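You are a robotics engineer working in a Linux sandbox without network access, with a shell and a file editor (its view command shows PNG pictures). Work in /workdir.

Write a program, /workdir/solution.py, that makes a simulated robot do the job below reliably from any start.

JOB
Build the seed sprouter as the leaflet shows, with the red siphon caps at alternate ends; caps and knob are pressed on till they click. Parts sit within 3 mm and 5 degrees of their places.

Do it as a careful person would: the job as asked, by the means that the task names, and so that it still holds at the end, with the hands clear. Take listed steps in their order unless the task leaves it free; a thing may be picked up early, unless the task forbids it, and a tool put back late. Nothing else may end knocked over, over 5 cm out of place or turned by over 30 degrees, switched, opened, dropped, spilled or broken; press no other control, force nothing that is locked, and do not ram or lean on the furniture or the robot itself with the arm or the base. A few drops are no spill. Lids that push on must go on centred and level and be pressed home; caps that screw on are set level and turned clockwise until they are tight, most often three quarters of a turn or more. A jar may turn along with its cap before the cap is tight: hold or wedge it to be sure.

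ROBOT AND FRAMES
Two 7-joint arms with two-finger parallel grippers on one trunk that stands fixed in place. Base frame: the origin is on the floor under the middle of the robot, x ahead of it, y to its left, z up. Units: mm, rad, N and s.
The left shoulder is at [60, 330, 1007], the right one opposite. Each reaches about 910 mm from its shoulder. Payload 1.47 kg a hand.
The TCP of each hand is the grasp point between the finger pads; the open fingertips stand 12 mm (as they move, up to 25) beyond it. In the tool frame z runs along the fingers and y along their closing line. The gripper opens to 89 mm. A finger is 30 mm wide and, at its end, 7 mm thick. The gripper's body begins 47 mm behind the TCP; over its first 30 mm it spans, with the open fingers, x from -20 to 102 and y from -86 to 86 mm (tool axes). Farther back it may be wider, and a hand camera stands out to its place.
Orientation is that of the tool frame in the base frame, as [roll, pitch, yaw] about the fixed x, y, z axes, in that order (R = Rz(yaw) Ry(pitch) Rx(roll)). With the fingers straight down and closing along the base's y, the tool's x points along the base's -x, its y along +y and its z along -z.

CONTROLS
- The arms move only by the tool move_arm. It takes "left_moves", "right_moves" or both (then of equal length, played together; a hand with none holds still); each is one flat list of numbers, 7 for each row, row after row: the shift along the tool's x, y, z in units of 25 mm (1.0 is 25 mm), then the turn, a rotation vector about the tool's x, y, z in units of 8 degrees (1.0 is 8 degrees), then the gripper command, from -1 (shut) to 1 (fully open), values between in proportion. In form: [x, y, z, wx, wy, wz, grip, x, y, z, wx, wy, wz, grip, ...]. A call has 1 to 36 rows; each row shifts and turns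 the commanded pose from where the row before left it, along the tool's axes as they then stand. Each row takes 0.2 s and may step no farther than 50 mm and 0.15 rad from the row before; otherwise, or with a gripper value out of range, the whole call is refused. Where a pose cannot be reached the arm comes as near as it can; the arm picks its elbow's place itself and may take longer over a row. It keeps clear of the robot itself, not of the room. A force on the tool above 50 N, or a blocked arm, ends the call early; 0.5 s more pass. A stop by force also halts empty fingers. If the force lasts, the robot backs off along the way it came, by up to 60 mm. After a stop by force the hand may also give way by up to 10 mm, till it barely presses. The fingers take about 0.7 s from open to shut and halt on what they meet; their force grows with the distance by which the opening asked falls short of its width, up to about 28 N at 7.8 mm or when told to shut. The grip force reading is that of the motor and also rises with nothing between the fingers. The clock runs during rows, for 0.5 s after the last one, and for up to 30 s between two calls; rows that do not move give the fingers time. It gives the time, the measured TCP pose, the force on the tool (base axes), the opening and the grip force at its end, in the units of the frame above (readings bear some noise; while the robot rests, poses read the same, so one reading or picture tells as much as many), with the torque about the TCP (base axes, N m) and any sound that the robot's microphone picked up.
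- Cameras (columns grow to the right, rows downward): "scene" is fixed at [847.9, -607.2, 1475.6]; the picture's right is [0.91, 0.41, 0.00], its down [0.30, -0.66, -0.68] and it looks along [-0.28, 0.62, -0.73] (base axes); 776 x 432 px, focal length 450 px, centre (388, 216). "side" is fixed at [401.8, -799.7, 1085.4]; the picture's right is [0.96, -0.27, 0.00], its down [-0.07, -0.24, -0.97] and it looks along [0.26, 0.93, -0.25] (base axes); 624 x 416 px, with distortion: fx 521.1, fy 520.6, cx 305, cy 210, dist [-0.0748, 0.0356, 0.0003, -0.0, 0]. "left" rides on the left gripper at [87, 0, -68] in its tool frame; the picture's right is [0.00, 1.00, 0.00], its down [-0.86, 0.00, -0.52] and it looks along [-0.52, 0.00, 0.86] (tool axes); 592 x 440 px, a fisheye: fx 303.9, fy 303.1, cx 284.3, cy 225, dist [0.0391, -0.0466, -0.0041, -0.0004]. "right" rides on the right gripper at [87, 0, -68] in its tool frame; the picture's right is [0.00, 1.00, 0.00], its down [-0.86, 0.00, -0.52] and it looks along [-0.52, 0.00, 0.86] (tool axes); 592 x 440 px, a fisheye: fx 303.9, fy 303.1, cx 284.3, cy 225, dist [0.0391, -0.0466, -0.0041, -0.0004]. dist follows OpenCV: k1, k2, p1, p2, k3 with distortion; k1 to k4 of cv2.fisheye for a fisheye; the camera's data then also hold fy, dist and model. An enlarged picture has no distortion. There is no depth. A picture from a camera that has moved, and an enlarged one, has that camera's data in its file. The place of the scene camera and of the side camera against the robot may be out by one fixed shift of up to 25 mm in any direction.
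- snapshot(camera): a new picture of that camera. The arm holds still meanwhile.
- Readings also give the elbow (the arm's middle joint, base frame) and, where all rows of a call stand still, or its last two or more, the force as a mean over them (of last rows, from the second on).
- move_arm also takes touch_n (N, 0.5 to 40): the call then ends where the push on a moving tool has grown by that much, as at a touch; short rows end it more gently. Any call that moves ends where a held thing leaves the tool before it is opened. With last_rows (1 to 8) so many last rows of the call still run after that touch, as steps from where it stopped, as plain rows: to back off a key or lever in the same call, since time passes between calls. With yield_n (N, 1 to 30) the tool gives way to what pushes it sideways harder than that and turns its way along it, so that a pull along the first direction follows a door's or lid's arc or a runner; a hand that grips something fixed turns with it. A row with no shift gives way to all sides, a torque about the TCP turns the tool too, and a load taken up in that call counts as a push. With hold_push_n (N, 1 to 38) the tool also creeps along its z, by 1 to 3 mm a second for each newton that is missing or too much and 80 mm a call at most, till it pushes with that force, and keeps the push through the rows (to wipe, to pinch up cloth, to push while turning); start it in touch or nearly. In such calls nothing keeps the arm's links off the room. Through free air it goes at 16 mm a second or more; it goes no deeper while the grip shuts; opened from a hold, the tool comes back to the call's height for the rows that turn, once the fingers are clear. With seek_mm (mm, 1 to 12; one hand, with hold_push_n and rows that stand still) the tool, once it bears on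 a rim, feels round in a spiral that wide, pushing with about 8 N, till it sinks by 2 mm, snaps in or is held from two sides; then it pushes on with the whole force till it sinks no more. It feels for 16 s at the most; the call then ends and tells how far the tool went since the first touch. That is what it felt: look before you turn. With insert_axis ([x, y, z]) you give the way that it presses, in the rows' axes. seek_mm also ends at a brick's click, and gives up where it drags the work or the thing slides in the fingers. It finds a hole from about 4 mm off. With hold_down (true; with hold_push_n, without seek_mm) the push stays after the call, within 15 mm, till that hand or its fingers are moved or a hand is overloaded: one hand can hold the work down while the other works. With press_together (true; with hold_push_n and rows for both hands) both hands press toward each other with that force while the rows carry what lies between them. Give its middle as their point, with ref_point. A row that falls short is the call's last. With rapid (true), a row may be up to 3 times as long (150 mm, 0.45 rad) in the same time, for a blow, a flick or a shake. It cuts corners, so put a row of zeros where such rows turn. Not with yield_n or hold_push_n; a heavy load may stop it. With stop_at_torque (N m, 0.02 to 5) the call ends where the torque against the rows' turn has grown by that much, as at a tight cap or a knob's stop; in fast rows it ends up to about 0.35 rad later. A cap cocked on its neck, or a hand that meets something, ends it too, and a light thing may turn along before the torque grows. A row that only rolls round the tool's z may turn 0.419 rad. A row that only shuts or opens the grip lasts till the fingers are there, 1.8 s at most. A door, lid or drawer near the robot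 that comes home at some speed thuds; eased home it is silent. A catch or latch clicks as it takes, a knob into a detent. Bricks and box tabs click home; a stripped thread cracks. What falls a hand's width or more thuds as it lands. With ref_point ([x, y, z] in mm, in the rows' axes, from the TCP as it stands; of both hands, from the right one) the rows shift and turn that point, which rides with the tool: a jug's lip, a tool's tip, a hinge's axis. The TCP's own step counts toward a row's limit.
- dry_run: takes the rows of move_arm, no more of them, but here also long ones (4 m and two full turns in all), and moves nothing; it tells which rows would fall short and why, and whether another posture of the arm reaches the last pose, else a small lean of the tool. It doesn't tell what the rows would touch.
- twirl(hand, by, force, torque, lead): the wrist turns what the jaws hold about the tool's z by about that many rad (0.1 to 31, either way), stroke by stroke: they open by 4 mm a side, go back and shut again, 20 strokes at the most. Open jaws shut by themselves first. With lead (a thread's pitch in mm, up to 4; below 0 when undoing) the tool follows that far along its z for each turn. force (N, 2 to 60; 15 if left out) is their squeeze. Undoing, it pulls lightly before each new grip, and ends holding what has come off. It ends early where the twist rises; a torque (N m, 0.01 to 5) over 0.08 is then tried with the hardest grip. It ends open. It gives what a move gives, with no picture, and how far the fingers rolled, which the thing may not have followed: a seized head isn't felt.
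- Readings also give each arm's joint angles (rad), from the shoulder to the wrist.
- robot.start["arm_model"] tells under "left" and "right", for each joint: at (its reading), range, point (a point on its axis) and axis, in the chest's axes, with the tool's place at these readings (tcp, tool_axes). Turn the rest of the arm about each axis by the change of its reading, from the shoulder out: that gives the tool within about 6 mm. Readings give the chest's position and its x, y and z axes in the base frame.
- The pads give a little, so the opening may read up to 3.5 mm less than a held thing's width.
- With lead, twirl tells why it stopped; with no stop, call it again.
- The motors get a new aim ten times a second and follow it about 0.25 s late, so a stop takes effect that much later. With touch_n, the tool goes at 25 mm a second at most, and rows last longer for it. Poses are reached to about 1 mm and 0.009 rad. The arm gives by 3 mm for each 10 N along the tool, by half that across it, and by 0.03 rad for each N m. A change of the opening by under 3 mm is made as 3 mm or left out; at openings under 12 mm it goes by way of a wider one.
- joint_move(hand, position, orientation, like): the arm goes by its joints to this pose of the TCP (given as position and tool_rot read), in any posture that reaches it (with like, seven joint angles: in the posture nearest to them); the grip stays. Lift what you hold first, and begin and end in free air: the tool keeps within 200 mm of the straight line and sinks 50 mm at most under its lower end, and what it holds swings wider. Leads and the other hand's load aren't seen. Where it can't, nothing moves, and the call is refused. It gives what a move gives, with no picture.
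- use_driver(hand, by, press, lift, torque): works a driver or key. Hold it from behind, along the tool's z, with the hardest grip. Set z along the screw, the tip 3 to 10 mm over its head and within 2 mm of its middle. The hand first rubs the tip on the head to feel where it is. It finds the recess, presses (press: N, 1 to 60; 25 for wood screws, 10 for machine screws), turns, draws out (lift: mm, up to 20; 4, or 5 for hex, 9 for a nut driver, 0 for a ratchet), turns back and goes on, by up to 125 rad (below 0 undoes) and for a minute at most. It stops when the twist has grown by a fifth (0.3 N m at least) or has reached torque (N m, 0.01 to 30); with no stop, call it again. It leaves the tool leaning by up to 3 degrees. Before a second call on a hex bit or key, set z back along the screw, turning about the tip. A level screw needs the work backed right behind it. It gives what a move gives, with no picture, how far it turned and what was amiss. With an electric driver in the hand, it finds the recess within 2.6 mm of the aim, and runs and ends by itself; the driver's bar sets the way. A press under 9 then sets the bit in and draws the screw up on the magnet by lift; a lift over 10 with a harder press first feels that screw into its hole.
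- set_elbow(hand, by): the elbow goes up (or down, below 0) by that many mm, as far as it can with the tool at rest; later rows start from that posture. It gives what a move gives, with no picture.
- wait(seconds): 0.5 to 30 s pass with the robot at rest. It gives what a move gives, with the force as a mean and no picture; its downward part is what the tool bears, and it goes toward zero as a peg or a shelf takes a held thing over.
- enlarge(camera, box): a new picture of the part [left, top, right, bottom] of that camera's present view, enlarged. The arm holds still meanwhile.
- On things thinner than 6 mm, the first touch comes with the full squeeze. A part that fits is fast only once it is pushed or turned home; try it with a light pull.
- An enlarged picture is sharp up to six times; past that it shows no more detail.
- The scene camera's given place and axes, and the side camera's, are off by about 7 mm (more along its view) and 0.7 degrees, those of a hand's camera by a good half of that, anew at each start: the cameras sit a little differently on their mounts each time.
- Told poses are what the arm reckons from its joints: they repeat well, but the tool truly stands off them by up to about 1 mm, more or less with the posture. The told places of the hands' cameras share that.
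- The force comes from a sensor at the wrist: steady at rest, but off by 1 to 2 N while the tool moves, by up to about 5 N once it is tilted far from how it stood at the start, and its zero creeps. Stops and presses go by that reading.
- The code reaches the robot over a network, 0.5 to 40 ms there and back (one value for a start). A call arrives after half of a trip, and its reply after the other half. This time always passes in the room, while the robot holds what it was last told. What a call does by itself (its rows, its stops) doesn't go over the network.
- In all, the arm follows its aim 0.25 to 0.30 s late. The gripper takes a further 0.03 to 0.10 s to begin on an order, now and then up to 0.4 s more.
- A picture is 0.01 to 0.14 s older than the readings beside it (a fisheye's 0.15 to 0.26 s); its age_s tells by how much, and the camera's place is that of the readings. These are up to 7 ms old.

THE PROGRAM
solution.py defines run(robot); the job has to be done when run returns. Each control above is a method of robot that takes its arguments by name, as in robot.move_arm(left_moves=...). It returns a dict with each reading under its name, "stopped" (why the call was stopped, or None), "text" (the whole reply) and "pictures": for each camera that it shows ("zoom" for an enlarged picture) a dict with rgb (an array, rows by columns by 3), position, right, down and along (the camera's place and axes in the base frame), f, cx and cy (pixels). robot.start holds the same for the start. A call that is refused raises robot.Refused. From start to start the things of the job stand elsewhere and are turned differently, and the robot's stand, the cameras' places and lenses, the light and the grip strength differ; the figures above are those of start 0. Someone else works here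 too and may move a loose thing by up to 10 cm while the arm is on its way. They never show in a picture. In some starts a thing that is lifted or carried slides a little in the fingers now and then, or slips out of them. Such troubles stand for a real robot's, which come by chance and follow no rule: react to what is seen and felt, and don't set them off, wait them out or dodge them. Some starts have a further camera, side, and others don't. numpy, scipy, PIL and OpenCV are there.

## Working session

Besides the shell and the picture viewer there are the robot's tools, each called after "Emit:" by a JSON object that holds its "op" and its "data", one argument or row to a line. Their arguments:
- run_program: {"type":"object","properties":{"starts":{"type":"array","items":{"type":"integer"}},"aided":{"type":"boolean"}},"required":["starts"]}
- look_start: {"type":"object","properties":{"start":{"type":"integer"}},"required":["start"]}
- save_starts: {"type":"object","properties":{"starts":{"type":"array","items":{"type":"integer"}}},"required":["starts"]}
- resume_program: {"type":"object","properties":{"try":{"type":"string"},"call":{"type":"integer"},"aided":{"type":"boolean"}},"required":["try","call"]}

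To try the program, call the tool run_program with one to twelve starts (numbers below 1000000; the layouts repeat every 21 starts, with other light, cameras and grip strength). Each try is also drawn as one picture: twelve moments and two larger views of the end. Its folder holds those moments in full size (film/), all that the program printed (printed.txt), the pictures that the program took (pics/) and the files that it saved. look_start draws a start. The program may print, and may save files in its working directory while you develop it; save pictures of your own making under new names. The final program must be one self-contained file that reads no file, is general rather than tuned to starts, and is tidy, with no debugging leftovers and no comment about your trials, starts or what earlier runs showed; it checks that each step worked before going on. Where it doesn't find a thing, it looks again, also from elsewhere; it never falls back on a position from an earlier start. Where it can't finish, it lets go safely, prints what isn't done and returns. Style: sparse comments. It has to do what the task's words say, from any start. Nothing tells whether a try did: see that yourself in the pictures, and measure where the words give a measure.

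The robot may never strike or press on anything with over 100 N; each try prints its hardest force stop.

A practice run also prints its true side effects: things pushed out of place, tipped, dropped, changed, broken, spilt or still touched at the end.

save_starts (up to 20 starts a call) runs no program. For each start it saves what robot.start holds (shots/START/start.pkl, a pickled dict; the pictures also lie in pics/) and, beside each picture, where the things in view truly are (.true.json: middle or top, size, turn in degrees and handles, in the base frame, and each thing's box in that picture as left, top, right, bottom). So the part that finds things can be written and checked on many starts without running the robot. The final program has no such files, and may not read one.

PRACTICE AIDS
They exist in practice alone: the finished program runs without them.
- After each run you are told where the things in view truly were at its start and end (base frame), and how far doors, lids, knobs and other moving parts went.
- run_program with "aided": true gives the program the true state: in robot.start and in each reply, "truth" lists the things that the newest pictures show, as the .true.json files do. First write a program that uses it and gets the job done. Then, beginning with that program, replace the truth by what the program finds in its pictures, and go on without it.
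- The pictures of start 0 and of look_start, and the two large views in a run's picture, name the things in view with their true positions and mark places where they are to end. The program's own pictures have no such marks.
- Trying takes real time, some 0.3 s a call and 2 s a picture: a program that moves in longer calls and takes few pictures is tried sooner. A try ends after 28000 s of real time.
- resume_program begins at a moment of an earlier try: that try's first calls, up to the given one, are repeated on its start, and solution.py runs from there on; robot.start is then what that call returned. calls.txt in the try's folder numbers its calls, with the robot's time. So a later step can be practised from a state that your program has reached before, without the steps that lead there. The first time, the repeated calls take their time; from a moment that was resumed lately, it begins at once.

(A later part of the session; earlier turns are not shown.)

```bash
cd /workdir; cat dev/a_geom.py dev/b_shapes.py
```

```text
"""Builds the seed sprouter: basin, three trays with cap and divider, tank, lid and knob."""
import contextlib
import copy
import functools
import itertools
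from collections import Counter

import cv2
import numpy as np
from scipy.ndimage import maximum_filter1d
from scipy.spatial.transform import Rotation

UP = np.array([0.0, 0.0, 1.0])
TURN = 2 * np.pi


def unit(v):
    return v / np.maximum(np.linalg.norm(v, axis=-1, keepdims=True), 1e-12)


def rot(v):
    return Rotation.from_rotvec(np.asarray(v, float)).as_matrix()


def rotvec(R):
    return Rotation.from_matrix(R[:3, :3]).as_rotvec()


def pose(p=(0, 0, 0), R=None):
    T = np.eye(4)
    T[:3, 3] = p
    if R is not None:
        T[:3, :3] = R
    return T


def flat(x, y, z, yaw=0.0):
    return pose((x, y, z), rot(UP * yaw))


def inv(T):
    return pose(-T[:3, :3].T @ T[:3, 3], T[:3, :3].T)


def apply(T, P):
    return np.asarray(P, float) @ T[:3, :3].T + T[:3, 3]


def nudge(d):
    return pose(d[:3], rot(d[3:]))


def offset(A, B):
    """The shift and turn from A to B, in A's axes."""
    D = inv(A) @ B
    return np.r_[D[:3, 3], rotvec(D)]


def shifted(T, v):
    return pose(T[:3, 3] + v, T[:3, :3])


def raised(T, h):
    return shifted(T, UP * h)


def at_height(T, z):
    return raised(T, z - T[2, 3])


def yaw_of(T):
    return np.arctan2(T[1, 0] - T[0, 1], T[0, 0] + T[1, 1])


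def tilt_of(T):
    return np.degrees(np.arccos(np.clip(T[2, 2], -1, 1)))


def wrap(a, period=TURN):
    return (a + period / 2) % period - period / 2


def hand_down(yaw, lean=0.0):
    """Tool axes with the fingers down; a positive lean raises the camera's side (degrees)."""
    return rot(UP * np.radians(yaw)) @ np.diag([-1.0, 1.0, -1.0]) @ rot((0, np.radians(lean), 0))


class Trouble(Exception):
    """A step did not go as planned."""


# Parts. Each has its origin in the middle of its underside, z up; a tray's post is at its +x end.

def outline(a, b, r, arcs, along_x, along_y):
    """Corner points of a rounded rectangle with half sizes a and b, anticlockwise."""
    centres = np.array([(1, 1), (-1, 1), (-1, -1), (1, -1), (1, 1)]) * (a - r, b - r)
    points = []
    for k in range(4):
        turns = (k + np.arange(arcs + 1) / max(arcs, 1)) * np.pi / 2
        arc = r * np.c_[np.cos(turns), np.sin(turns)]
        steps = along_y if k % 2 else along_x
        points += list(centres[k] + arc[:-1])
        points += [centres[k] + (centres[k + 1] - centres[k]) * i / steps + arc[-1] for i in range(steps)]
    return np.array(points)


def lofted(rings, arcs, along_x=0, along_y=0):
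    """Edges of the surface through the rings (a, b, r, z, kind), listed from the bottom up and inward.

    An edge is (start, end, normal of one face, normal of the other, sharp, within the outline).
    """
    V = np.array([np.c_[p, np.full(len(p), z)] for a, b, r, z, _ in rings
                  for p in [outline(a, b, r, arcs, along_x, along_y)]])
    W = np.roll(V, -1, axis=1)
    N = unit(np.cross(W[:-1] - V[:-1], V[1:] - V[:-1]))
    ends = np.broadcast_to(UP, V[:1].shape)
    N = np.concatenate([-ends, N, ends])
    edges = []
    for i, (*_, kind) in enumerate(rings):
        for j in range(V.shape[1]):
            if kind != "hidden":
                edges.append((V[i, j], W[i, j], N[i, j], N[i + 1, j], kind != "smooth", kind == "inner"))
            if i and kind != "inner" and "hidden" != kind and N[i, j] @ N[i, j - 1] < 0.9999:
                count = int(np.ceil(np.linalg.norm(V[i, j] - V[i - 1, j]) / 7))
                cuts = np.linspace(V[i - 1, j], V[i, j], count + 1)
                edges += [(p, q, N[i, j - 1], N[i, j], arcs == 0, False) for p, q in zip(cuts, cuts[1:])]
    return edges


def turned(profile, arcs):
    return lofted([(r, r, r, z, kind) for r, z, kind in profile], arcs)


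def container(foot, height):
    return lofted([(68, 48, 8, foot, "sharp"), (68, 48, 8, height, "sharp"),
                   (66.3, 46.3, 6.3, height, "inner"), (65, 45, 5, height - 1.3, "inner"),
                   (65, 45, 5, foot + 2, "hidden")], 3, 10, 7)


def lid_edges():
    edges = lofted([(68, 48, 8, 5, "sharp"), (68, 48, 8, 8, "sharp")], 3, 10, 7)
    for x in (-52, -46, -40, -34, 34, 40, 46, 52):
        for side in (-1, 1):
            for y in (-15, -5, 5):
                p = np.array([x + side * 1.0, y, 8.0])
                edges.append((p, p + (0, 10, 0), UP, np.array([-side * 0.01, 0, -1.0]), True, False))
    return edges


def finger_edges():
    """The outline of the open fingers in the tool frame, as the hand's camera sees it."""
    lines = [((15, 52.1, 8), (15, 52.1, -7), (0, 1, 0), (1, 0, 0)),
             ((13.8, 47.2, 11.7), (13.8, 51, 11.7), (0, 0, 1), (1, 0, 0)),
             ((10, 44.6, 10.8), (-10, 44.6, 10.8), (0, 0, 1), (0, -1, 0)),
             ((-14.6, 44.6, 6), (-14.6, 44.6, -22), (-1, 0, 0), (0, -1, 0))]
    edges = []
    for mirror in ((1, 1, 1), (1, -1, 1)):
        for a, b, n1, n2 in np.array(lines, float) * mirror:
            cuts = np.linspace(a, b, 6)
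            edges += [(p, q, n1, n2, True, False) for p, q in zip(cuts, cuts[1:])]
    return edges


OPEN, TIP, PAD = 88.8, 25.2, 14.0


class Shape:
    """A kind of part, lying one way up. Its grips are (x, y, fingertips' height, tool's yaw, room on the pads, cost)."""

    def __init__(self, name, colour, half, height, edges, grips=(), width=3.0, symmetry=2):
        self.name, self.colour, self.height = name, colour, height
        self.half = np.array([*half, height / 2])
        self.middle = UP * height / 2
        self.start, self.end, self.n1, self.n2, self.sharp, self.inner = map(np.array, zip(*edges))
        self.grips, self.width = grips, width
        self.opening = min(width + (12 if min(half) < 13 else 15), OPEN)
        self.turns = [flat(0, 0, 0, TURN * k / symmetry) for k in range(symmetry)]
        self.round = max(half) < 20
        self.kind, self.frame, self.ways = self, np.eye(4), [self]

    def toppled(self, degrees, grips, width, symmetry):
        """Adds the way the part lies when it is tipped about its y axis."""
        R = rot((0, np.radians(degrees), 0))
        low, high = (self.start @ R.T).min(0), (self.start @ R.T).max(0)
        frame = pose(-np.r_[(low + high)[:2] / 2, low[2]], R)
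        edges = zip(apply(frame, self.start), apply(frame, self.end), self.n1 @ R.T, self.n2 @ R.T, self.sharp, self.inner)
        shape = Shape(self.name, self.colour, (high - low)[:2] / 2, (high - low)[2], edges, grips, width, symmetry)
        shape.kind, shape.frame = self, frame
        self.ways.append(shape)
        return shape

    def box(self, T, margin=0.0):
        return T @ pose(self.middle), self.half + margin

    def corners(self, T):
        return apply(T, self.middle + self.half * list(itertools.product((-1, 1), repeat=3)))


def wall_grips(z, places):
    ends = [(x, y, z, yaw, 0, abs(y) / 30) for x in (-66.5, 66.5) for y in (0, -22, 22) for yaw in (90, 270)]
    return ends + [(x, y, z, yaw, 0, 0) for x in places for y in (-46.5, 46.5) for yaw in (0, 180)]


def pinches(z, room, yaws=(0,)):
    """Grips on a small part, with the middle of the pads or near one of their sides."""
    return [(d * np.cos(np.radians(yaw)), d * np.sin(np.radians(yaw)), z, yaw, room * (d == 0), abs(d) / 9)
            for d in (0, -9.5, 9.5) for yaw in yaws]


BASIN = Shape("drip basin", "white", (68, 48), 40, container(0, 40), wall_grips(22, (0,)))
TRAY = Shape("seed tray", "green", (68, 48), 38, container(5, 38), wall_grips(21, (-30, 30)), symmetry=1)
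TANK = Shape("water tank", "blue", (68, 48), 38, container(5, 38), wall_grips(21, (0,)))
LID = Shape("lid", "white", (68, 48), 8, lid_edges(), [(0, 0, 8.3, yaw, 8, 0) for yaw in range(0, 180, 30)], 8)
DIVIDER = Shape("divider", "white", (1.5, 44.5), 24,
                lofted([(0.95, 42.6, 0, 0, "sharp"), (1.5, 44.6, 0, 2, "smooth"),
                        (1.5, 44.6, 0, 22, "smooth"), (0.95, 42.6, 0, 24, "sharp")], 0, 2, 10),
                [(0, y, 10.5, 90, 0, abs(y) / 30) for y in (0, -18, 18)])
CAP = Shape("siphon cap", "red", (8, 8), 16, turned([(8, 0, "sharp"), (8, 14, "sharp"), (6, 16, "sharp")], 3),
            pinches(3, 6), 16, 24)
KNOB = Shape("knob", "green", (13, 13), 22,
             turned([(10.8, 0, "sharp"), (12.8, 11, "smooth"), (13, 17.7, "smooth"), (12, 19.5, "smooth"),
                     (5.4, 21.8, "smooth")], 8), pinches(4, 4), 26, 24)
CAP.toppled(180, pinches(3, 6), 16, 24)
CAP.toppled(90, pinches(1.5, 4, (0, 90, 180, 270)), 16, 1)
KNOB.toppled(180, pinches(3, 4), 26, 24)
KNOB.toppled(80, pinches(4, 4, (0, 180)), 26, 1)
FLAT_DIVIDER = DIVIDER.toppled(90, [(0, y, 0.2, 90, 0, 0) for y in (-28, 28)], 24, 2)
FINGERS = Shape("fingers", "black", (15, 52), 24, finger_edges())
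BOARD = Shape("board", "wood", (150, 410), 16,
              lofted([(150, 410, 6, 0, "sharp"), (150, 410, 6, 16, "sharp")], 1, 12, 32))
CONTAINERS, STACKED = (BASIN, TRAY, TANK), (TRAY, TANK, LID)
POST = np.array([44.0, 0.0, 17.3])
FOOT, FLOOR, PIN_TOP = 5.0, 7.4, 19.0


def tip_reach(gap):
    """How far the fingertips stand beyond the TCP."""
    return np.interp(gap, (25, 45, 65, 80, 89), (25.2, 23.9, 20.5, 16, 12))


def hand_boxes(T, gap):
    """Boxes round what the hand's own camera sees of it."""
    tip = tip_reach(gap)
    parts = [((0, 0, -80), (34, 90, 35))]
    for side in (-1, 1):
        parts += [((0, side * (gap / 2 + 4.2), tip - 21), (15.5, 3.8, 21.5)),
                  ((0, side * (gap / 2 + 7), tip - 29), (12, 6.5, 21.5)),
                  ((0, side * (gap / 2 + 28), tip - 62), (13, 28, 22))]
    return [(T @ pose(centre), np.array(half, float)) for centre, half in parts]
```

```bash
cd /workdir; cat dev/g_job.py
```

```text
# The job.

OVERLOOKS = np.array([(-110, -340), (-10, -220), (-110, -80), (-110, 80), (0, 200), (-110, 340), (0, 450)])
DITHER = ((0, 0, 0), (0, 0, 0), (1.3, 0, 0), (-1.3, 0, 0), (0, 1.3, 0), (0, -1.3, 0))
GOOD_FIT = 0.28


class Job:
    def __init__(self, robot):
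        self.robot = robot
        self.arms = [Arm(robot, "right"), Arm(robot, "left")]
        self.scene = Scene()
        self.done = []
        self.doubtful = []

    # Moving.

    def go(self, arm, T):
        way = self.scene.route(arm, T) if self.scene.board is not None else arm.sweep(arm.aim, T)
        if arm.follow(way):
            raise Trouble(f"the {arm.name} hand was stopped on its way")

    def go_home(self, arm):
        if np.linalg.norm(arm.aim[:3, 3] - arm.home[:3, 3]) > 20:
            try:
                self.go(arm, arm.home)
            except Trouble:
                if arm.stopped or arm.tcp[2, 3] < self.scene.skyline() + 70:
                    raise
                arm.unwind()
        if arm.skew.max() > 0.5:
            arm.unwind()

    def travel(self, arm, T):
        for other in self.arms:
            if other is not arm or arm.skew[[0, 2]].max() > 1.5:
                self.go_home(other)
        self.go(arm, T)

    def clear_pose(self, arm, T):
        """The pose nearest above T in which the hand is in reach and well clear of things."""
        for rise in range(0, 250, 10):
            P = arm.within_reach(raised(T, rise))
            if arm.strain(P) < 1 and gaps(arm.volume(P), self.scene.obstacles(arm.load)).min() > 10:
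                return P
        raise Trouble("there is no place to look from")

    def other(self, arm):
        return self.arms[arm is self.arms[0]]

    def nearer_arm(self, xy):
        return min(self.arms, key=lambda arm: np.linalg.norm(arm.shoulder[:2] - xy))

    # Looking.

    def overlook(self, xy, arm=None):
        arm = arm or self.nearer_arm(xy)
        R = hand_down(180, 31)
        arm.opening = OPEN
        self.travel(arm, arm.within_reach(pose((*xy, 1130) - R @ arm.mount[:3, 3], R)))
        if not arm.calibrated:
            arm.calibrated = arm.calibrate()
        return arm.look()

    def survey(self):
        """Looks the table over, twice if need be, and finds the stack and the parts that are still to be fitted."""
        scene, views = self.scene, []
        wanted = Counter([BASIN, *ORDER]) - Counter(self.done)
        if scene.board is None:
            for arm in self.arms:
                self.go_home(arm)
            views = [self.overlook((600, 300)), self.overlook((600, -200))]
            scene.board = find_board(views)
        for places in (OVERLOOKS, OVERLOOKS[::-1] * (-1, 1) - (110, 70)):
            for x, y in places:
                xy = apply(scene.board, (x, y, 0))[:2]
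                if all(np.linalg.norm(view.eye[:2] - xy) > 60 for view in views):
                    views.append(self.overlook(xy))
            if scene.stack:
                scene.top = find_stack(views, scene.stack[-1], scene.top)
            cloth = find_cloth(views, scene.board)
            found = find_parts(views, scene.board, cloth, wanted, scene.stack_box() if scene.stack else None)
            if scene.stack:
                kind = ORDER[len(self.done) - 1]
                found = find_fallen(views, kind, scene.top, scene.seats(kind)[0][2, 3], scene.stack_boxes()[1:]) + found
            if not wanted - Counter(fit.shape.kind for fit in found):
                break
        found.sort(key=lambda fit: sum(np.linalg.norm(fit.pose[:2, 3] - xy) < 12 for xy in self.doubtful))
        scene.cloth = GRID[cloth]
        scene.loose = [Part(fit.shape, fit.pose) for kind, count in wanted.items()
                       for fit in [fit for fit in found if fit.shape.kind is kind][:count]]
        note("survey", scene.board[:3, 3], [(f.shape.name, f.pose[:3, 3].round(), f.score) for f in found])  #dbg
        if not scene.holders:
            scene.holders = [(at_height(part.pose, scene.ground + 4), np.array([6.0, 38, 4]))
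                             for part in scene.loose if part.shape is DIVIDER]

    def ground(self, arm):
        """The board's height as this arm knows it, and how uncertain that is."""
        return (self.scene.ground, 2.5) if arm.ground is None else (arm.ground, 0.4)

    def refit(self, arm, part, view):
        """Measures a loose part in a close picture."""
        shape, (ground, doubt) = part.shape, self.ground(arm)
        boxes = [p.shape.box(p.pose) for p in self.scene.loose if p is not part] + self.scene.stack_boxes()
        if abs(part.pose[2, 3] - ground) > 7:
            ground, doubt = part.pose[2, 3], 3
        if shape.round and not part.known:
            fit = fit_round(view, shape.kind, part.pose[:2, 3], ground, doubt, boxes)
        elif tilt_of(part.pose) > 5 and not shape.round:
            fit = Fit([view], shape, part.pose, spread(8, 5, 4, 5), CLOSE, boxes)
        else:
            trust = spread(8, doubt, 0.5, 5 if len(shape.turns) < 3 else 0.5)
            fit = Fit([view], shape, flat(*part.pose[:2, 3], ground, yaw_of(part.pose)), trust, CLOSE, boxes)
        note("refit", shape.name, fit.shape.kind.ways.index(fit.shape), fit.score, fit.count, fit.pose[:3, 3], offset(part.pose, fit.pose) * DEG, view=view, fit=fit)  #dbg
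        if fit.score < GOOD_FIT:
            self.doubtful.append(part.pose[:2, 3])
            raise Trouble(f"the {shape.name} is not where it was seen")
        part.shape, part.pose = fit.shape, fit.pose
        if shape is TRAY and not part.known:
            sign = post_end(view, part.pose)
            note("post", sign)  #dbg
            part.known = abs(sign) > 0.12
            if sign < 0:
                part.pose = part.pose @ flat(0, 0, 0, np.pi)
        else:
            part.known = True

    def inspect(self, arm, part, R, aside=0.0):
        """Looks at a loose part from close by, with the hand's axes at R."""
        shape = part.shape
        top = part.centre + UP * shape.height / 2
        distance = 60 if shape.round else 85 if shape is DIVIDER else 125
        arm.opening = shape.opening if shape.round else 60 if shape is DIVIDER else OPEN
        self.travel(arm, self.clear_pose(arm, pose(top - R @ (aside + 12 * (not shape.round), 0, distance), R)))
        self.refit(arm, part, arm.look(shape.corners(part.pose), 14))

    def look_at_stack(self, arm, near):
        """A picture from a place near a pose from which the stack's top shows past the load."""
        scene = self.scene
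        rim = apply(scene.top, np.c_[outline(68, 48, 0, 0, 8, 6), np.full(28, scene.stack[-1].height)])
        best = -1, None
        for x, y, z in itertools.product((0, -40, -80, 40), (0, -60, 60, -120, 120), (0, 40)):
            T = raised(shifted(near, unit(near[:3, :2].T * (1, 1, 0)).T @ (x, y)), z)
            if arm.strain(T) < 0.97 and gaps(arm.volume(T), scene.obstacles(arm.load)).min() > 8:
                view = arm.view(arm.lens, T)
                seen = view.shows(view.project(rim), 25) & ~view.hidden(rim, view.hand)
                best = max(best, (seen.mean() - np.linalg.norm((x, y, z)) / 400, T), key=lambda option: option[0])
        self.travel(arm, near if best[1] is None else best[1])
        return arm.look(rim, 10)

    def fit_top(self, arm, view):
        scene, (ground, doubt) = self.scene, self.ground(arm)
        guess = flat(*scene.top[:2, 3], ground + scene.stack_height(), yaw_of(scene.top))
        fit = Fit([view], scene.stack[-1], guess, spread(5, doubt + 0.3, 0.3, 3), CLOSE[1:])
        note("stack", scene.stack[-1].name, fit.score, fit.count, fit.pose[:3, 3], offset(scene.top, fit.pose) * DEG, view=view, fit=fit)  #dbg
        if fit.score > 0.4:
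            scene.top = flat(*fit.pose[:3, 3], yaw_of(fit.pose))
            if arm.axis is None or np.linalg.norm(arm.axis - scene.top[:2, 3]) > 6:
                arm.axis = scene.top[:2, 3] - scene.lean
            scene.lean = scene.top[:2, 3] - arm.axis
        return fit.score > 0.4

    def seek_stack(self, arm):
        scene = self.scene
        views = [self.overlook(scene.top[:2, 3] + (0, y), arm) for y in (-80, 80)]
        scene.top = find_stack(views, scene.stack[-1], scene.top)

    def measure_load(self, arm, suspicious=False):
        """Measures how the held part sits between the pads; a small slide needs clear evidence."""
        shape = arm.load.shape
        if not arm.holds(shape):
            raise Trouble(f"the {shape.name} slipped out of the fingers")
        guess = arm.tcp @ arm.held
        view = arm.look() if shape.half[0] > 20 else arm.look(shape.corners(guess), 6)
        view.hand = hand_boxes(arm.tcp, shape.width - 1)
        pinch = pose((0, 0, 7 - TIP)) @ arm.held
        fits = [Fit([view], shape, guess, seen_from(pinch, np.diag(np.r_[x, 0.4, z, np.radians([0.7, pitch, 0.7])] ** -2.0)), reaches)
                for x, z, pitch, reaches in ((0.7, 0.3, 0.8, (2, 1.5, 1)), (4, 4, 9, (10, 7, 5, 3, 1.5, 1)))]
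        for fit in fits: note("load", shape.name, fit.score, fit.merit, fit.count, arm.gap, offset(np.eye(4), pose((0, 0, 7 - TIP)) @ inv(arm.tcp) @ fit.pose @ inv(arm.held) @ pose((0, 0, TIP - 7))) * DEG, view=view, fit=fit)  #dbg
        slid = fits[1].merit > fits[0].merit * (1 if suspicious else 1.2) + 2
        if slid: note("SLID")  #dbg
        arm.held = inv(arm.tcp) @ fits[int(slid)].pose

    # Taking up and putting down.

    def grasp(self, arm, part, G):
        """Pinches a part with the tool at G in its frame, and lifts it.

        Beside a low part the fingers feel for the ground; beside cloth they come in from the free side.
        """
        scene, shape, rise = self.scene, part.shape, 30
        note("take", shape.name, arm.name, 180 - tilt_of(part.pose @ G), (part.pose @ G)[:3, 3])  #dbg
        arm.opening = shape.opening
        self.travel(arm, raised(part.pose @ G, rise))
        view = arm.look() if shape.half[0] > 20 else arm.look(shape.corners(part.pose), 6)
        self.refit(arm, part, view)
        T = part.pose @ G
        aside = (apply(T, UP * TIP) - part.centre) * (1.6, 1.6, 0)
        aside *= shape.round and (np.linalg.norm(scene.cloth - part.centre[:2], axis=1) < 30).any()
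        arm.align(shifted(T, aside + UP * rise), 0.8)
        low = shape.round or shape in (LID, FLAT_DIVIDER)
        if arm.lower(rise - 8 * low, 6, 5):
            raise Trouble(f"the fingers did not come down beside the {shape.name}")
        if shape is FLAT_DIVIDER:
            arm.lower(18, 3, 1.5)
        elif low:
            depth = lowest_tip(T) - part.pose[2, 3] - (LID.height if shape is LID else 0)
            if not arm.lower(depth + 14, 3, 1.5):
                raise Trouble(f"the {shape.name} does not rest where it seemed to")
            felt = arm.tcp[2, 3] + depth - T[2, 3]
            note("felt", felt, part.pose[2, 3] + felt, arm.force)  #dbg
            if shape is CAP and scene.on_board(part) and abs(felt) < 6:
                arm.ground = part.pose[2, 3] + felt
                self.refit(arm, part, view)
            T = at_height(part.pose @ G, T[2, 3] + felt)
            arm.align(T, 0.8)
        arm.grip(0)
        note("gripped", arm.gap, arm.force, offset(T, arm.tcp) * DEG)  #dbg
        if not arm.holds(shape):
            arm.grip(shape.opening)
            raise Trouble(f"the fingers missed the {shape.name}")
        miss = offset(arm.tcp, part.pose @ G)
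        arm.load, arm.held = part, nudge(miss * (1, 0, 1, 0, 1, 0)) @ inv(G)
        if arm.follow([shifted(arm.aim, aside + UP * 3), shifted(arm.aim, aside + UP * 40)], step=10):
            raise Trouble(f"the {shape.name} did not come up")

    def prepare(self, part, targets, regrasp=True):
        """Gets a part ready to be brought to one of the targets; gives the arm, the grasp and the tool's last pose."""
        scene, looked, upright = self.scene, [], regrasp
        for attempt in range(16):
            effort, plan = (np.inf, None) if part.toppled and upright else scene.plan(part, targets, self.arms)
            arm, G, P, Q = plan or (self.nearer_arm(part.centre[:2]), None, None, None)
            if arm not in looked or not part.known:
                R = (P @ G)[:3, :3] if plan else hand_down(180, 20)
                self.inspect(arm, part, R, 15 * (looked.count(arm) % 3))
                looked.append(arm)
                continue
            if part.toppled and upright:
                self.tip(part)
                continue
            places = scene.handier_places(part, targets, self.arms, effort) if regrasp and effort > REGRASP else []
            if places:
                self.move(part, places)
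                regrasp, looked = False, []
            elif plan:
                return arm, inv(part.pose) @ P @ G, Q @ G
            elif regrasp and self.make_room(part) or self.drag(part, targets):
                looked = []
            else:
                break
        raise Trouble(f"no grasp serves for the {part.shape.name}")

    def placing(self, arm, targets):
        """The handiest of the poses that the held part may take."""
        shape = arm.load.shape
        obstacles = self.scene.obstacles(arm.load)
        poses = [T @ S for T in targets for S in shape.turns]
        costs = [self.scene.effort(arm, T @ inv(arm.held), shape.opening, 45, obstacles) for T in poses]
        if min(costs, default=np.inf) == np.inf:
            raise Trouble(f"the {shape.name} can't be set down as it is held")
        return poses[np.argmin(costs)]

    def let_go(self, arm, rise):
        shape = arm.load.shape
        arm.load = None
        arm.grip(shape.opening)
        arm.shift(UP * rise, step=10)

    def set_down(self, arm, T):
        """Lowers the held part until it touches the board, the tool ending in T, and lets it go."""
        part = arm.load
        arm.align(raised(T, 30), 1.0)
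        if arm.lower(20, 5, 5):
            self.scene.loose.append(Part(part.shape, T @ arm.held))
            raise Trouble(f"something is in the way of the {part.shape.name}")
        arm.lower(22)
        part.pose = arm.tcp @ arm.held
        note("put", part.pose[:3, 3], arm.force)  #dbg
        self.let_go(arm, 35)

    def move(self, part, places, regrasp=False):
        arm, G, _ = self.prepare(part, places, regrasp)
        self.grasp(arm, part, G)
        Q = self.placing(arm, places)
        self.travel(arm, raised(Q @ inv(arm.held), 40))
        self.measure_load(arm)
        self.set_down(arm, Q @ inv(arm.held))

    def make_room(self, part):
        """Moves the nearest neighbour away from a part; tells whether there was one."""
        scene, box = self.scene, part.shape.box(part.pose)
        apart = {other: gaps([box], [other.shape.box(other.pose)])[0, 0] for other in scene.loose
                 if other is not part and other.shape is not DIVIDER}
        for other in sorted(apart, key=apart.get):
            places = scene.resting_places(other, self.arms, keep_off=[box]) if apart[other] < 50 else []
            if places and scene.plan(other, places, self.arms)[1]:
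                self.move(other, places)
                return True
        return False

    def drag(self, part, targets):
        """Slides a low part, under the shut fingers, to where they can get round it; tells whether that was tried."""
        plan = part.shape not in (*CONTAINERS, DIVIDER) and self.scene.dragging(part, targets, self.arms)
        if plan:
            arm, T, v = plan
            note("drag", arm.name, T[:3, 3], T[:3, 2], v)  #dbg
            arm.opening = 0
            self.travel(arm, raised(T, 25))
            arm.align(raised(T, 25), 1.5)
            arm.lower(35)
            arm.shift(v, step=5, hold_push_n=5)
            arm.aim = arm.tcp
            arm.shift(UP * 35, step=10)
            part.pose, part.known = shifted(part.pose, v), False
        return bool(plan)

    def tip(self, part):
        """Turns a cap or knob that isn't upright by a quarter, or brings it to a place where that can be done."""
        scene = self.scene
        plan = scene.on_board(part) and scene.tipping(part, self.arms)
        if plan:
            arm, A, B = plan
            self.grasp(arm, part, inv(part.pose) @ A)
            self.travel(arm, raised(B, 40))
            self.set_down(arm, B)
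        else:
            places = (T for T in scene.resting_places(part, self.arms, 24)
                      if scene.without(part).tipping(Part(part.shape, T), self.arms))
            self.move(part, list(itertools.islice(places, 4)))
        part.pose, part.known = flat(*part.centre[:2], scene.ground), False

    def hand_over(self, part):
        """Takes a divider that lies flat by its edges and passes it to the other hand; gives that hand."""
        giver, G, _ = self.prepare(part, [], False)
        taker = self.other(giver)
        self.grasp(giver, part, G)
        self.measure_load(giver, True)
        A, D, G = self.scene.meeting(giver, taker)
        self.travel(giver, A)
        taker.opening = DIVIDER.opening + 4
        self.go(taker, A @ D @ G @ pose(-UP * 45))
        guess = giver.tcp @ D
        fit = Fit([taker.look(DIVIDER.corners(guess), 8)], DIVIDER, guess, spread(2, 2, 3, 3), CLOSE[1:],
                  hand_boxes(giver.tcp, giver.gap))
        note("offered", fit.score, fit.count, offset(guess, fit.pose) * DEG, view=taker.look(DIVIDER.corners(guess), 8), fit=fit)  #dbg
        B = (fit.pose if fit.score > GOOD_FIT else guess) @ G
        taker.align(B @ pose(-UP * 20))
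        if not giver.holds(FLAT_DIVIDER) or taker.follow([taker.aim @ pose(UP * 20)], step=4, touch_n=5):
            taker.follow([taker.aim @ pose(-UP * 45)], step=10)
            raise Trouble("the divider was not passed on")
        taker.grip(0)
        part.shape, part.pose = DIVIDER, B @ inv(G)
        taker.load, taker.held, giver.load = part, inv(G), None
        giver.grip(FLAT_DIVIDER.opening)
        giver.follow([giver.aim @ pose(-UP * 50)], step=10)
        self.measure_load(taker, True)
        return taker

    # Fitting.

    def insert(self, arm, T, hover):
        """Lowers the held part onto its seat, the tool ending in T; tells whether it went home."""
        shape = arm.load.shape
        entry = {CAP: 15, DIVIDER: 34, KNOB: 15}.get(shape, 10)
        self.travel(arm, raised(T, hover))
        arm.align(raised(T, hover), 1.0)
        if arm.lower(hover - entry, 5, 5):
            return False
        arm.align(raised(T, entry))
        arm.heard = ""

        def seated():
            return arm.tcp[2, 3] - T[2, 3] < (3.5 if shape.round else 2)

        def clicked():
            return "snap" in arm.heard or "click" in arm.heard

        touched = arm.lower(entry + 7, 4, 1.5)
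        note("touch", shape.name, arm.tcp[:3, 3] - T[:3, 3], arm.force)  #dbg
        if not (touched and (seated() or arm.press(12 if shape.round else 5, seated))):
            return False
        home = not shape.round or arm.press(34, clicked)
        note("pressed", shape.name, home, arm.tcp[:3, 3] - T[:3, 3], arm.force)  #dbg
        return home

    def fit_on(self, arm, seen):
        """Sets the held part in its place on the stack, which the arm may just have seen; gives that place."""
        scene, shape = self.scene, arm.load.shape
        hover = {CAP: 45, DIVIDER: 48, KNOB: 28}.get(shape, 30)
        for attempt, dither in enumerate(DITHER):
            Q = self.placing(arm, scene.seats(shape))
            seat, above = inv(scene.top) @ Q, raised(Q @ inv(arm.held), hover)
            if seen and not attempt:
                self.travel(arm, above)
            elif not self.fit_top(arm, self.look_at_stack(arm, above)):
                self.seek_stack(self.other(arm))
                continue
            self.measure_load(arm, attempt > 0)
            Q = scene.top @ seat
            T = Q @ inv(arm.held) @ pose(dither)
            if self.insert(arm, T, hover) and arm.holds(shape):
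                if shape in (*STACKED, KNOB):
                    plumb = -np.clip(scene.lean, -len(scene.stack), len(scene.stack))
                    note("plumb", plumb)  #dbg
                    Q, scene.lean = shifted(Q, (*plumb, 0)), scene.lean + plumb
                    arm.align(at_height(Q @ inv(arm.held), arm.tcp[2, 3]), 0.4)
                self.let_go(arm, hover)
                return Q
            note("RETRY")  #dbg
            arm.follow([at_height(arm.aim, T[2, 3] + hover)], step=10)
        raise Trouble(f"the {shape.name} does not go home")

    def check(self, arm, part):
        """Looks whether a part that was let go has stayed on its seat, and notes where it is if not."""
        scene, shape, seat = self.scene, part.shape, part.pose
        before = scene.top, scene.stack
        if shape in STACKED:
            scene.top, scene.stack = seat, [*scene.stack, shape]
            boxes, trust, limit = [], spread(3, 3, 3, 3), 2.8
        else:
            boxes, trust, limit = scene.stack_boxes()[1:], spread(2, 1.5, 1, 1), 4.5
        for rise in (20, 60):
            view = self.look_at_stack(arm, raised(arm.aim, rise))
            fit = Fit([view], shape, seat, trust, CLOSE[2:], boxes)
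            note("check", shape.name, fit.score, fit.count, offset(seat, fit.pose) * DEG, view=view, fit=fit)  #dbg
            if fit.score > 0.2 and max(fit.pose[2, 3] - seat[2, 3], tilt_of(fit.pose)) < limit:
                return True
        scene.top, scene.stack = before
        if fit.score < GOOD_FIT:
            raise Trouble(f"the {shape.name} did not stay in its place")
        part.pose = fit.pose
        return False

    # The steps.

    def set_up_basin(self):
        scene = self.scene
        basin = next((part for part in scene.loose if part.shape is BASIN), None)
        if not basin:
            raise Trouble("the drip basin is not in sight")
        site, in_way = scene.building_site(basin, self.arms)
        for part in in_way:
            self.move(part, scene.resting_places(part, self.arms, keep_off=[BASIN.box(site)]))
        self.move(basin, [site], True)
        scene.loose.remove(basin)
        scene.stack, scene.top = [BASIN], flat(*basin.pose[:3, 3], yaw_of(basin.pose))

    def add(self, shape):
        scene = self.scene
        part = next(iter(scene.nearest(shape)), None)
        if not part:
            raise Trouble(f"no {shape.name} is in sight")
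        for _ in range(2):
            if part.shape is FLAT_DIVIDER:
                arm, seen = self.hand_over(part), False
            else:
                arm, G, T = self.prepare(part, scene.seats(shape))
                seen = shape in STACKED and self.fit_top(arm, self.look_at_stack(arm, raised(T, 60)))
                self.grasp(arm, part, G)
            part.pose = self.fit_on(arm, seen)
            scene.loose.remove(part)
            if self.check(arm, part):
                scene.divided = shape in (DIVIDER, CAP)
                return
            scene.loose.append(part)
        raise Trouble(f"the {shape.name} does not stay in its place")

    def put_away(self, arm):
        """Frees a hand of its load, wherever that sits between the fingers, just above the board."""
        Q = self.placing(arm, self.scene.resting_places(arm.load, [arm], 12))
        self.travel(arm, raised(Q @ inv(arm.held), 40))
        arm.lower(55)
        self.let_go(arm, 35)

    def free_hands(self):
        for arm in self.arms:
            if arm.gap < 1.2:
                arm.load = None
            with contextlib.suppress(Trouble):
                if arm.aim[2, 3] < 1000:
                    arm.follow([arm.within_reach(raised(arm.aim, 40))], step=10)
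            if arm.load:
                self.put_away(arm)

    def build(self):
        steps = [BASIN, *ORDER]
        failures, known = 0, False
        while len(self.done) < len(steps):
            shape = steps[len(self.done)]
            try:
                if not known:
                    self.free_hands()
                    self.survey()
                known = False
                if shape is BASIN:
                    self.set_up_basin()
                else:
                    self.add(shape)
                self.done.append(shape)
                failures, known = 0, True
            except (Trouble, self.robot.Refused) as trouble:
                note("TROUBLE", trouble)  #dbg
                print("trouble:", trouble)  #dbg
                failures += 1
                if failures > 4:
                    left = ", ".join(shape.name for shape in steps[len(self.done):])
                    print(f"Stopped, as {trouble}. Not fitted: {left}.")
                    return

    def withdraw(self):
        for step in (self.free_hands, self.free_hands, *(functools.partial(self.go_home, arm) for arm in self.arms)):
            with contextlib.suppress(Trouble, self.robot.Refused):
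                step()


def run(robot):
    job = Job(robot)
    job.build()
    job.withdraw()
```

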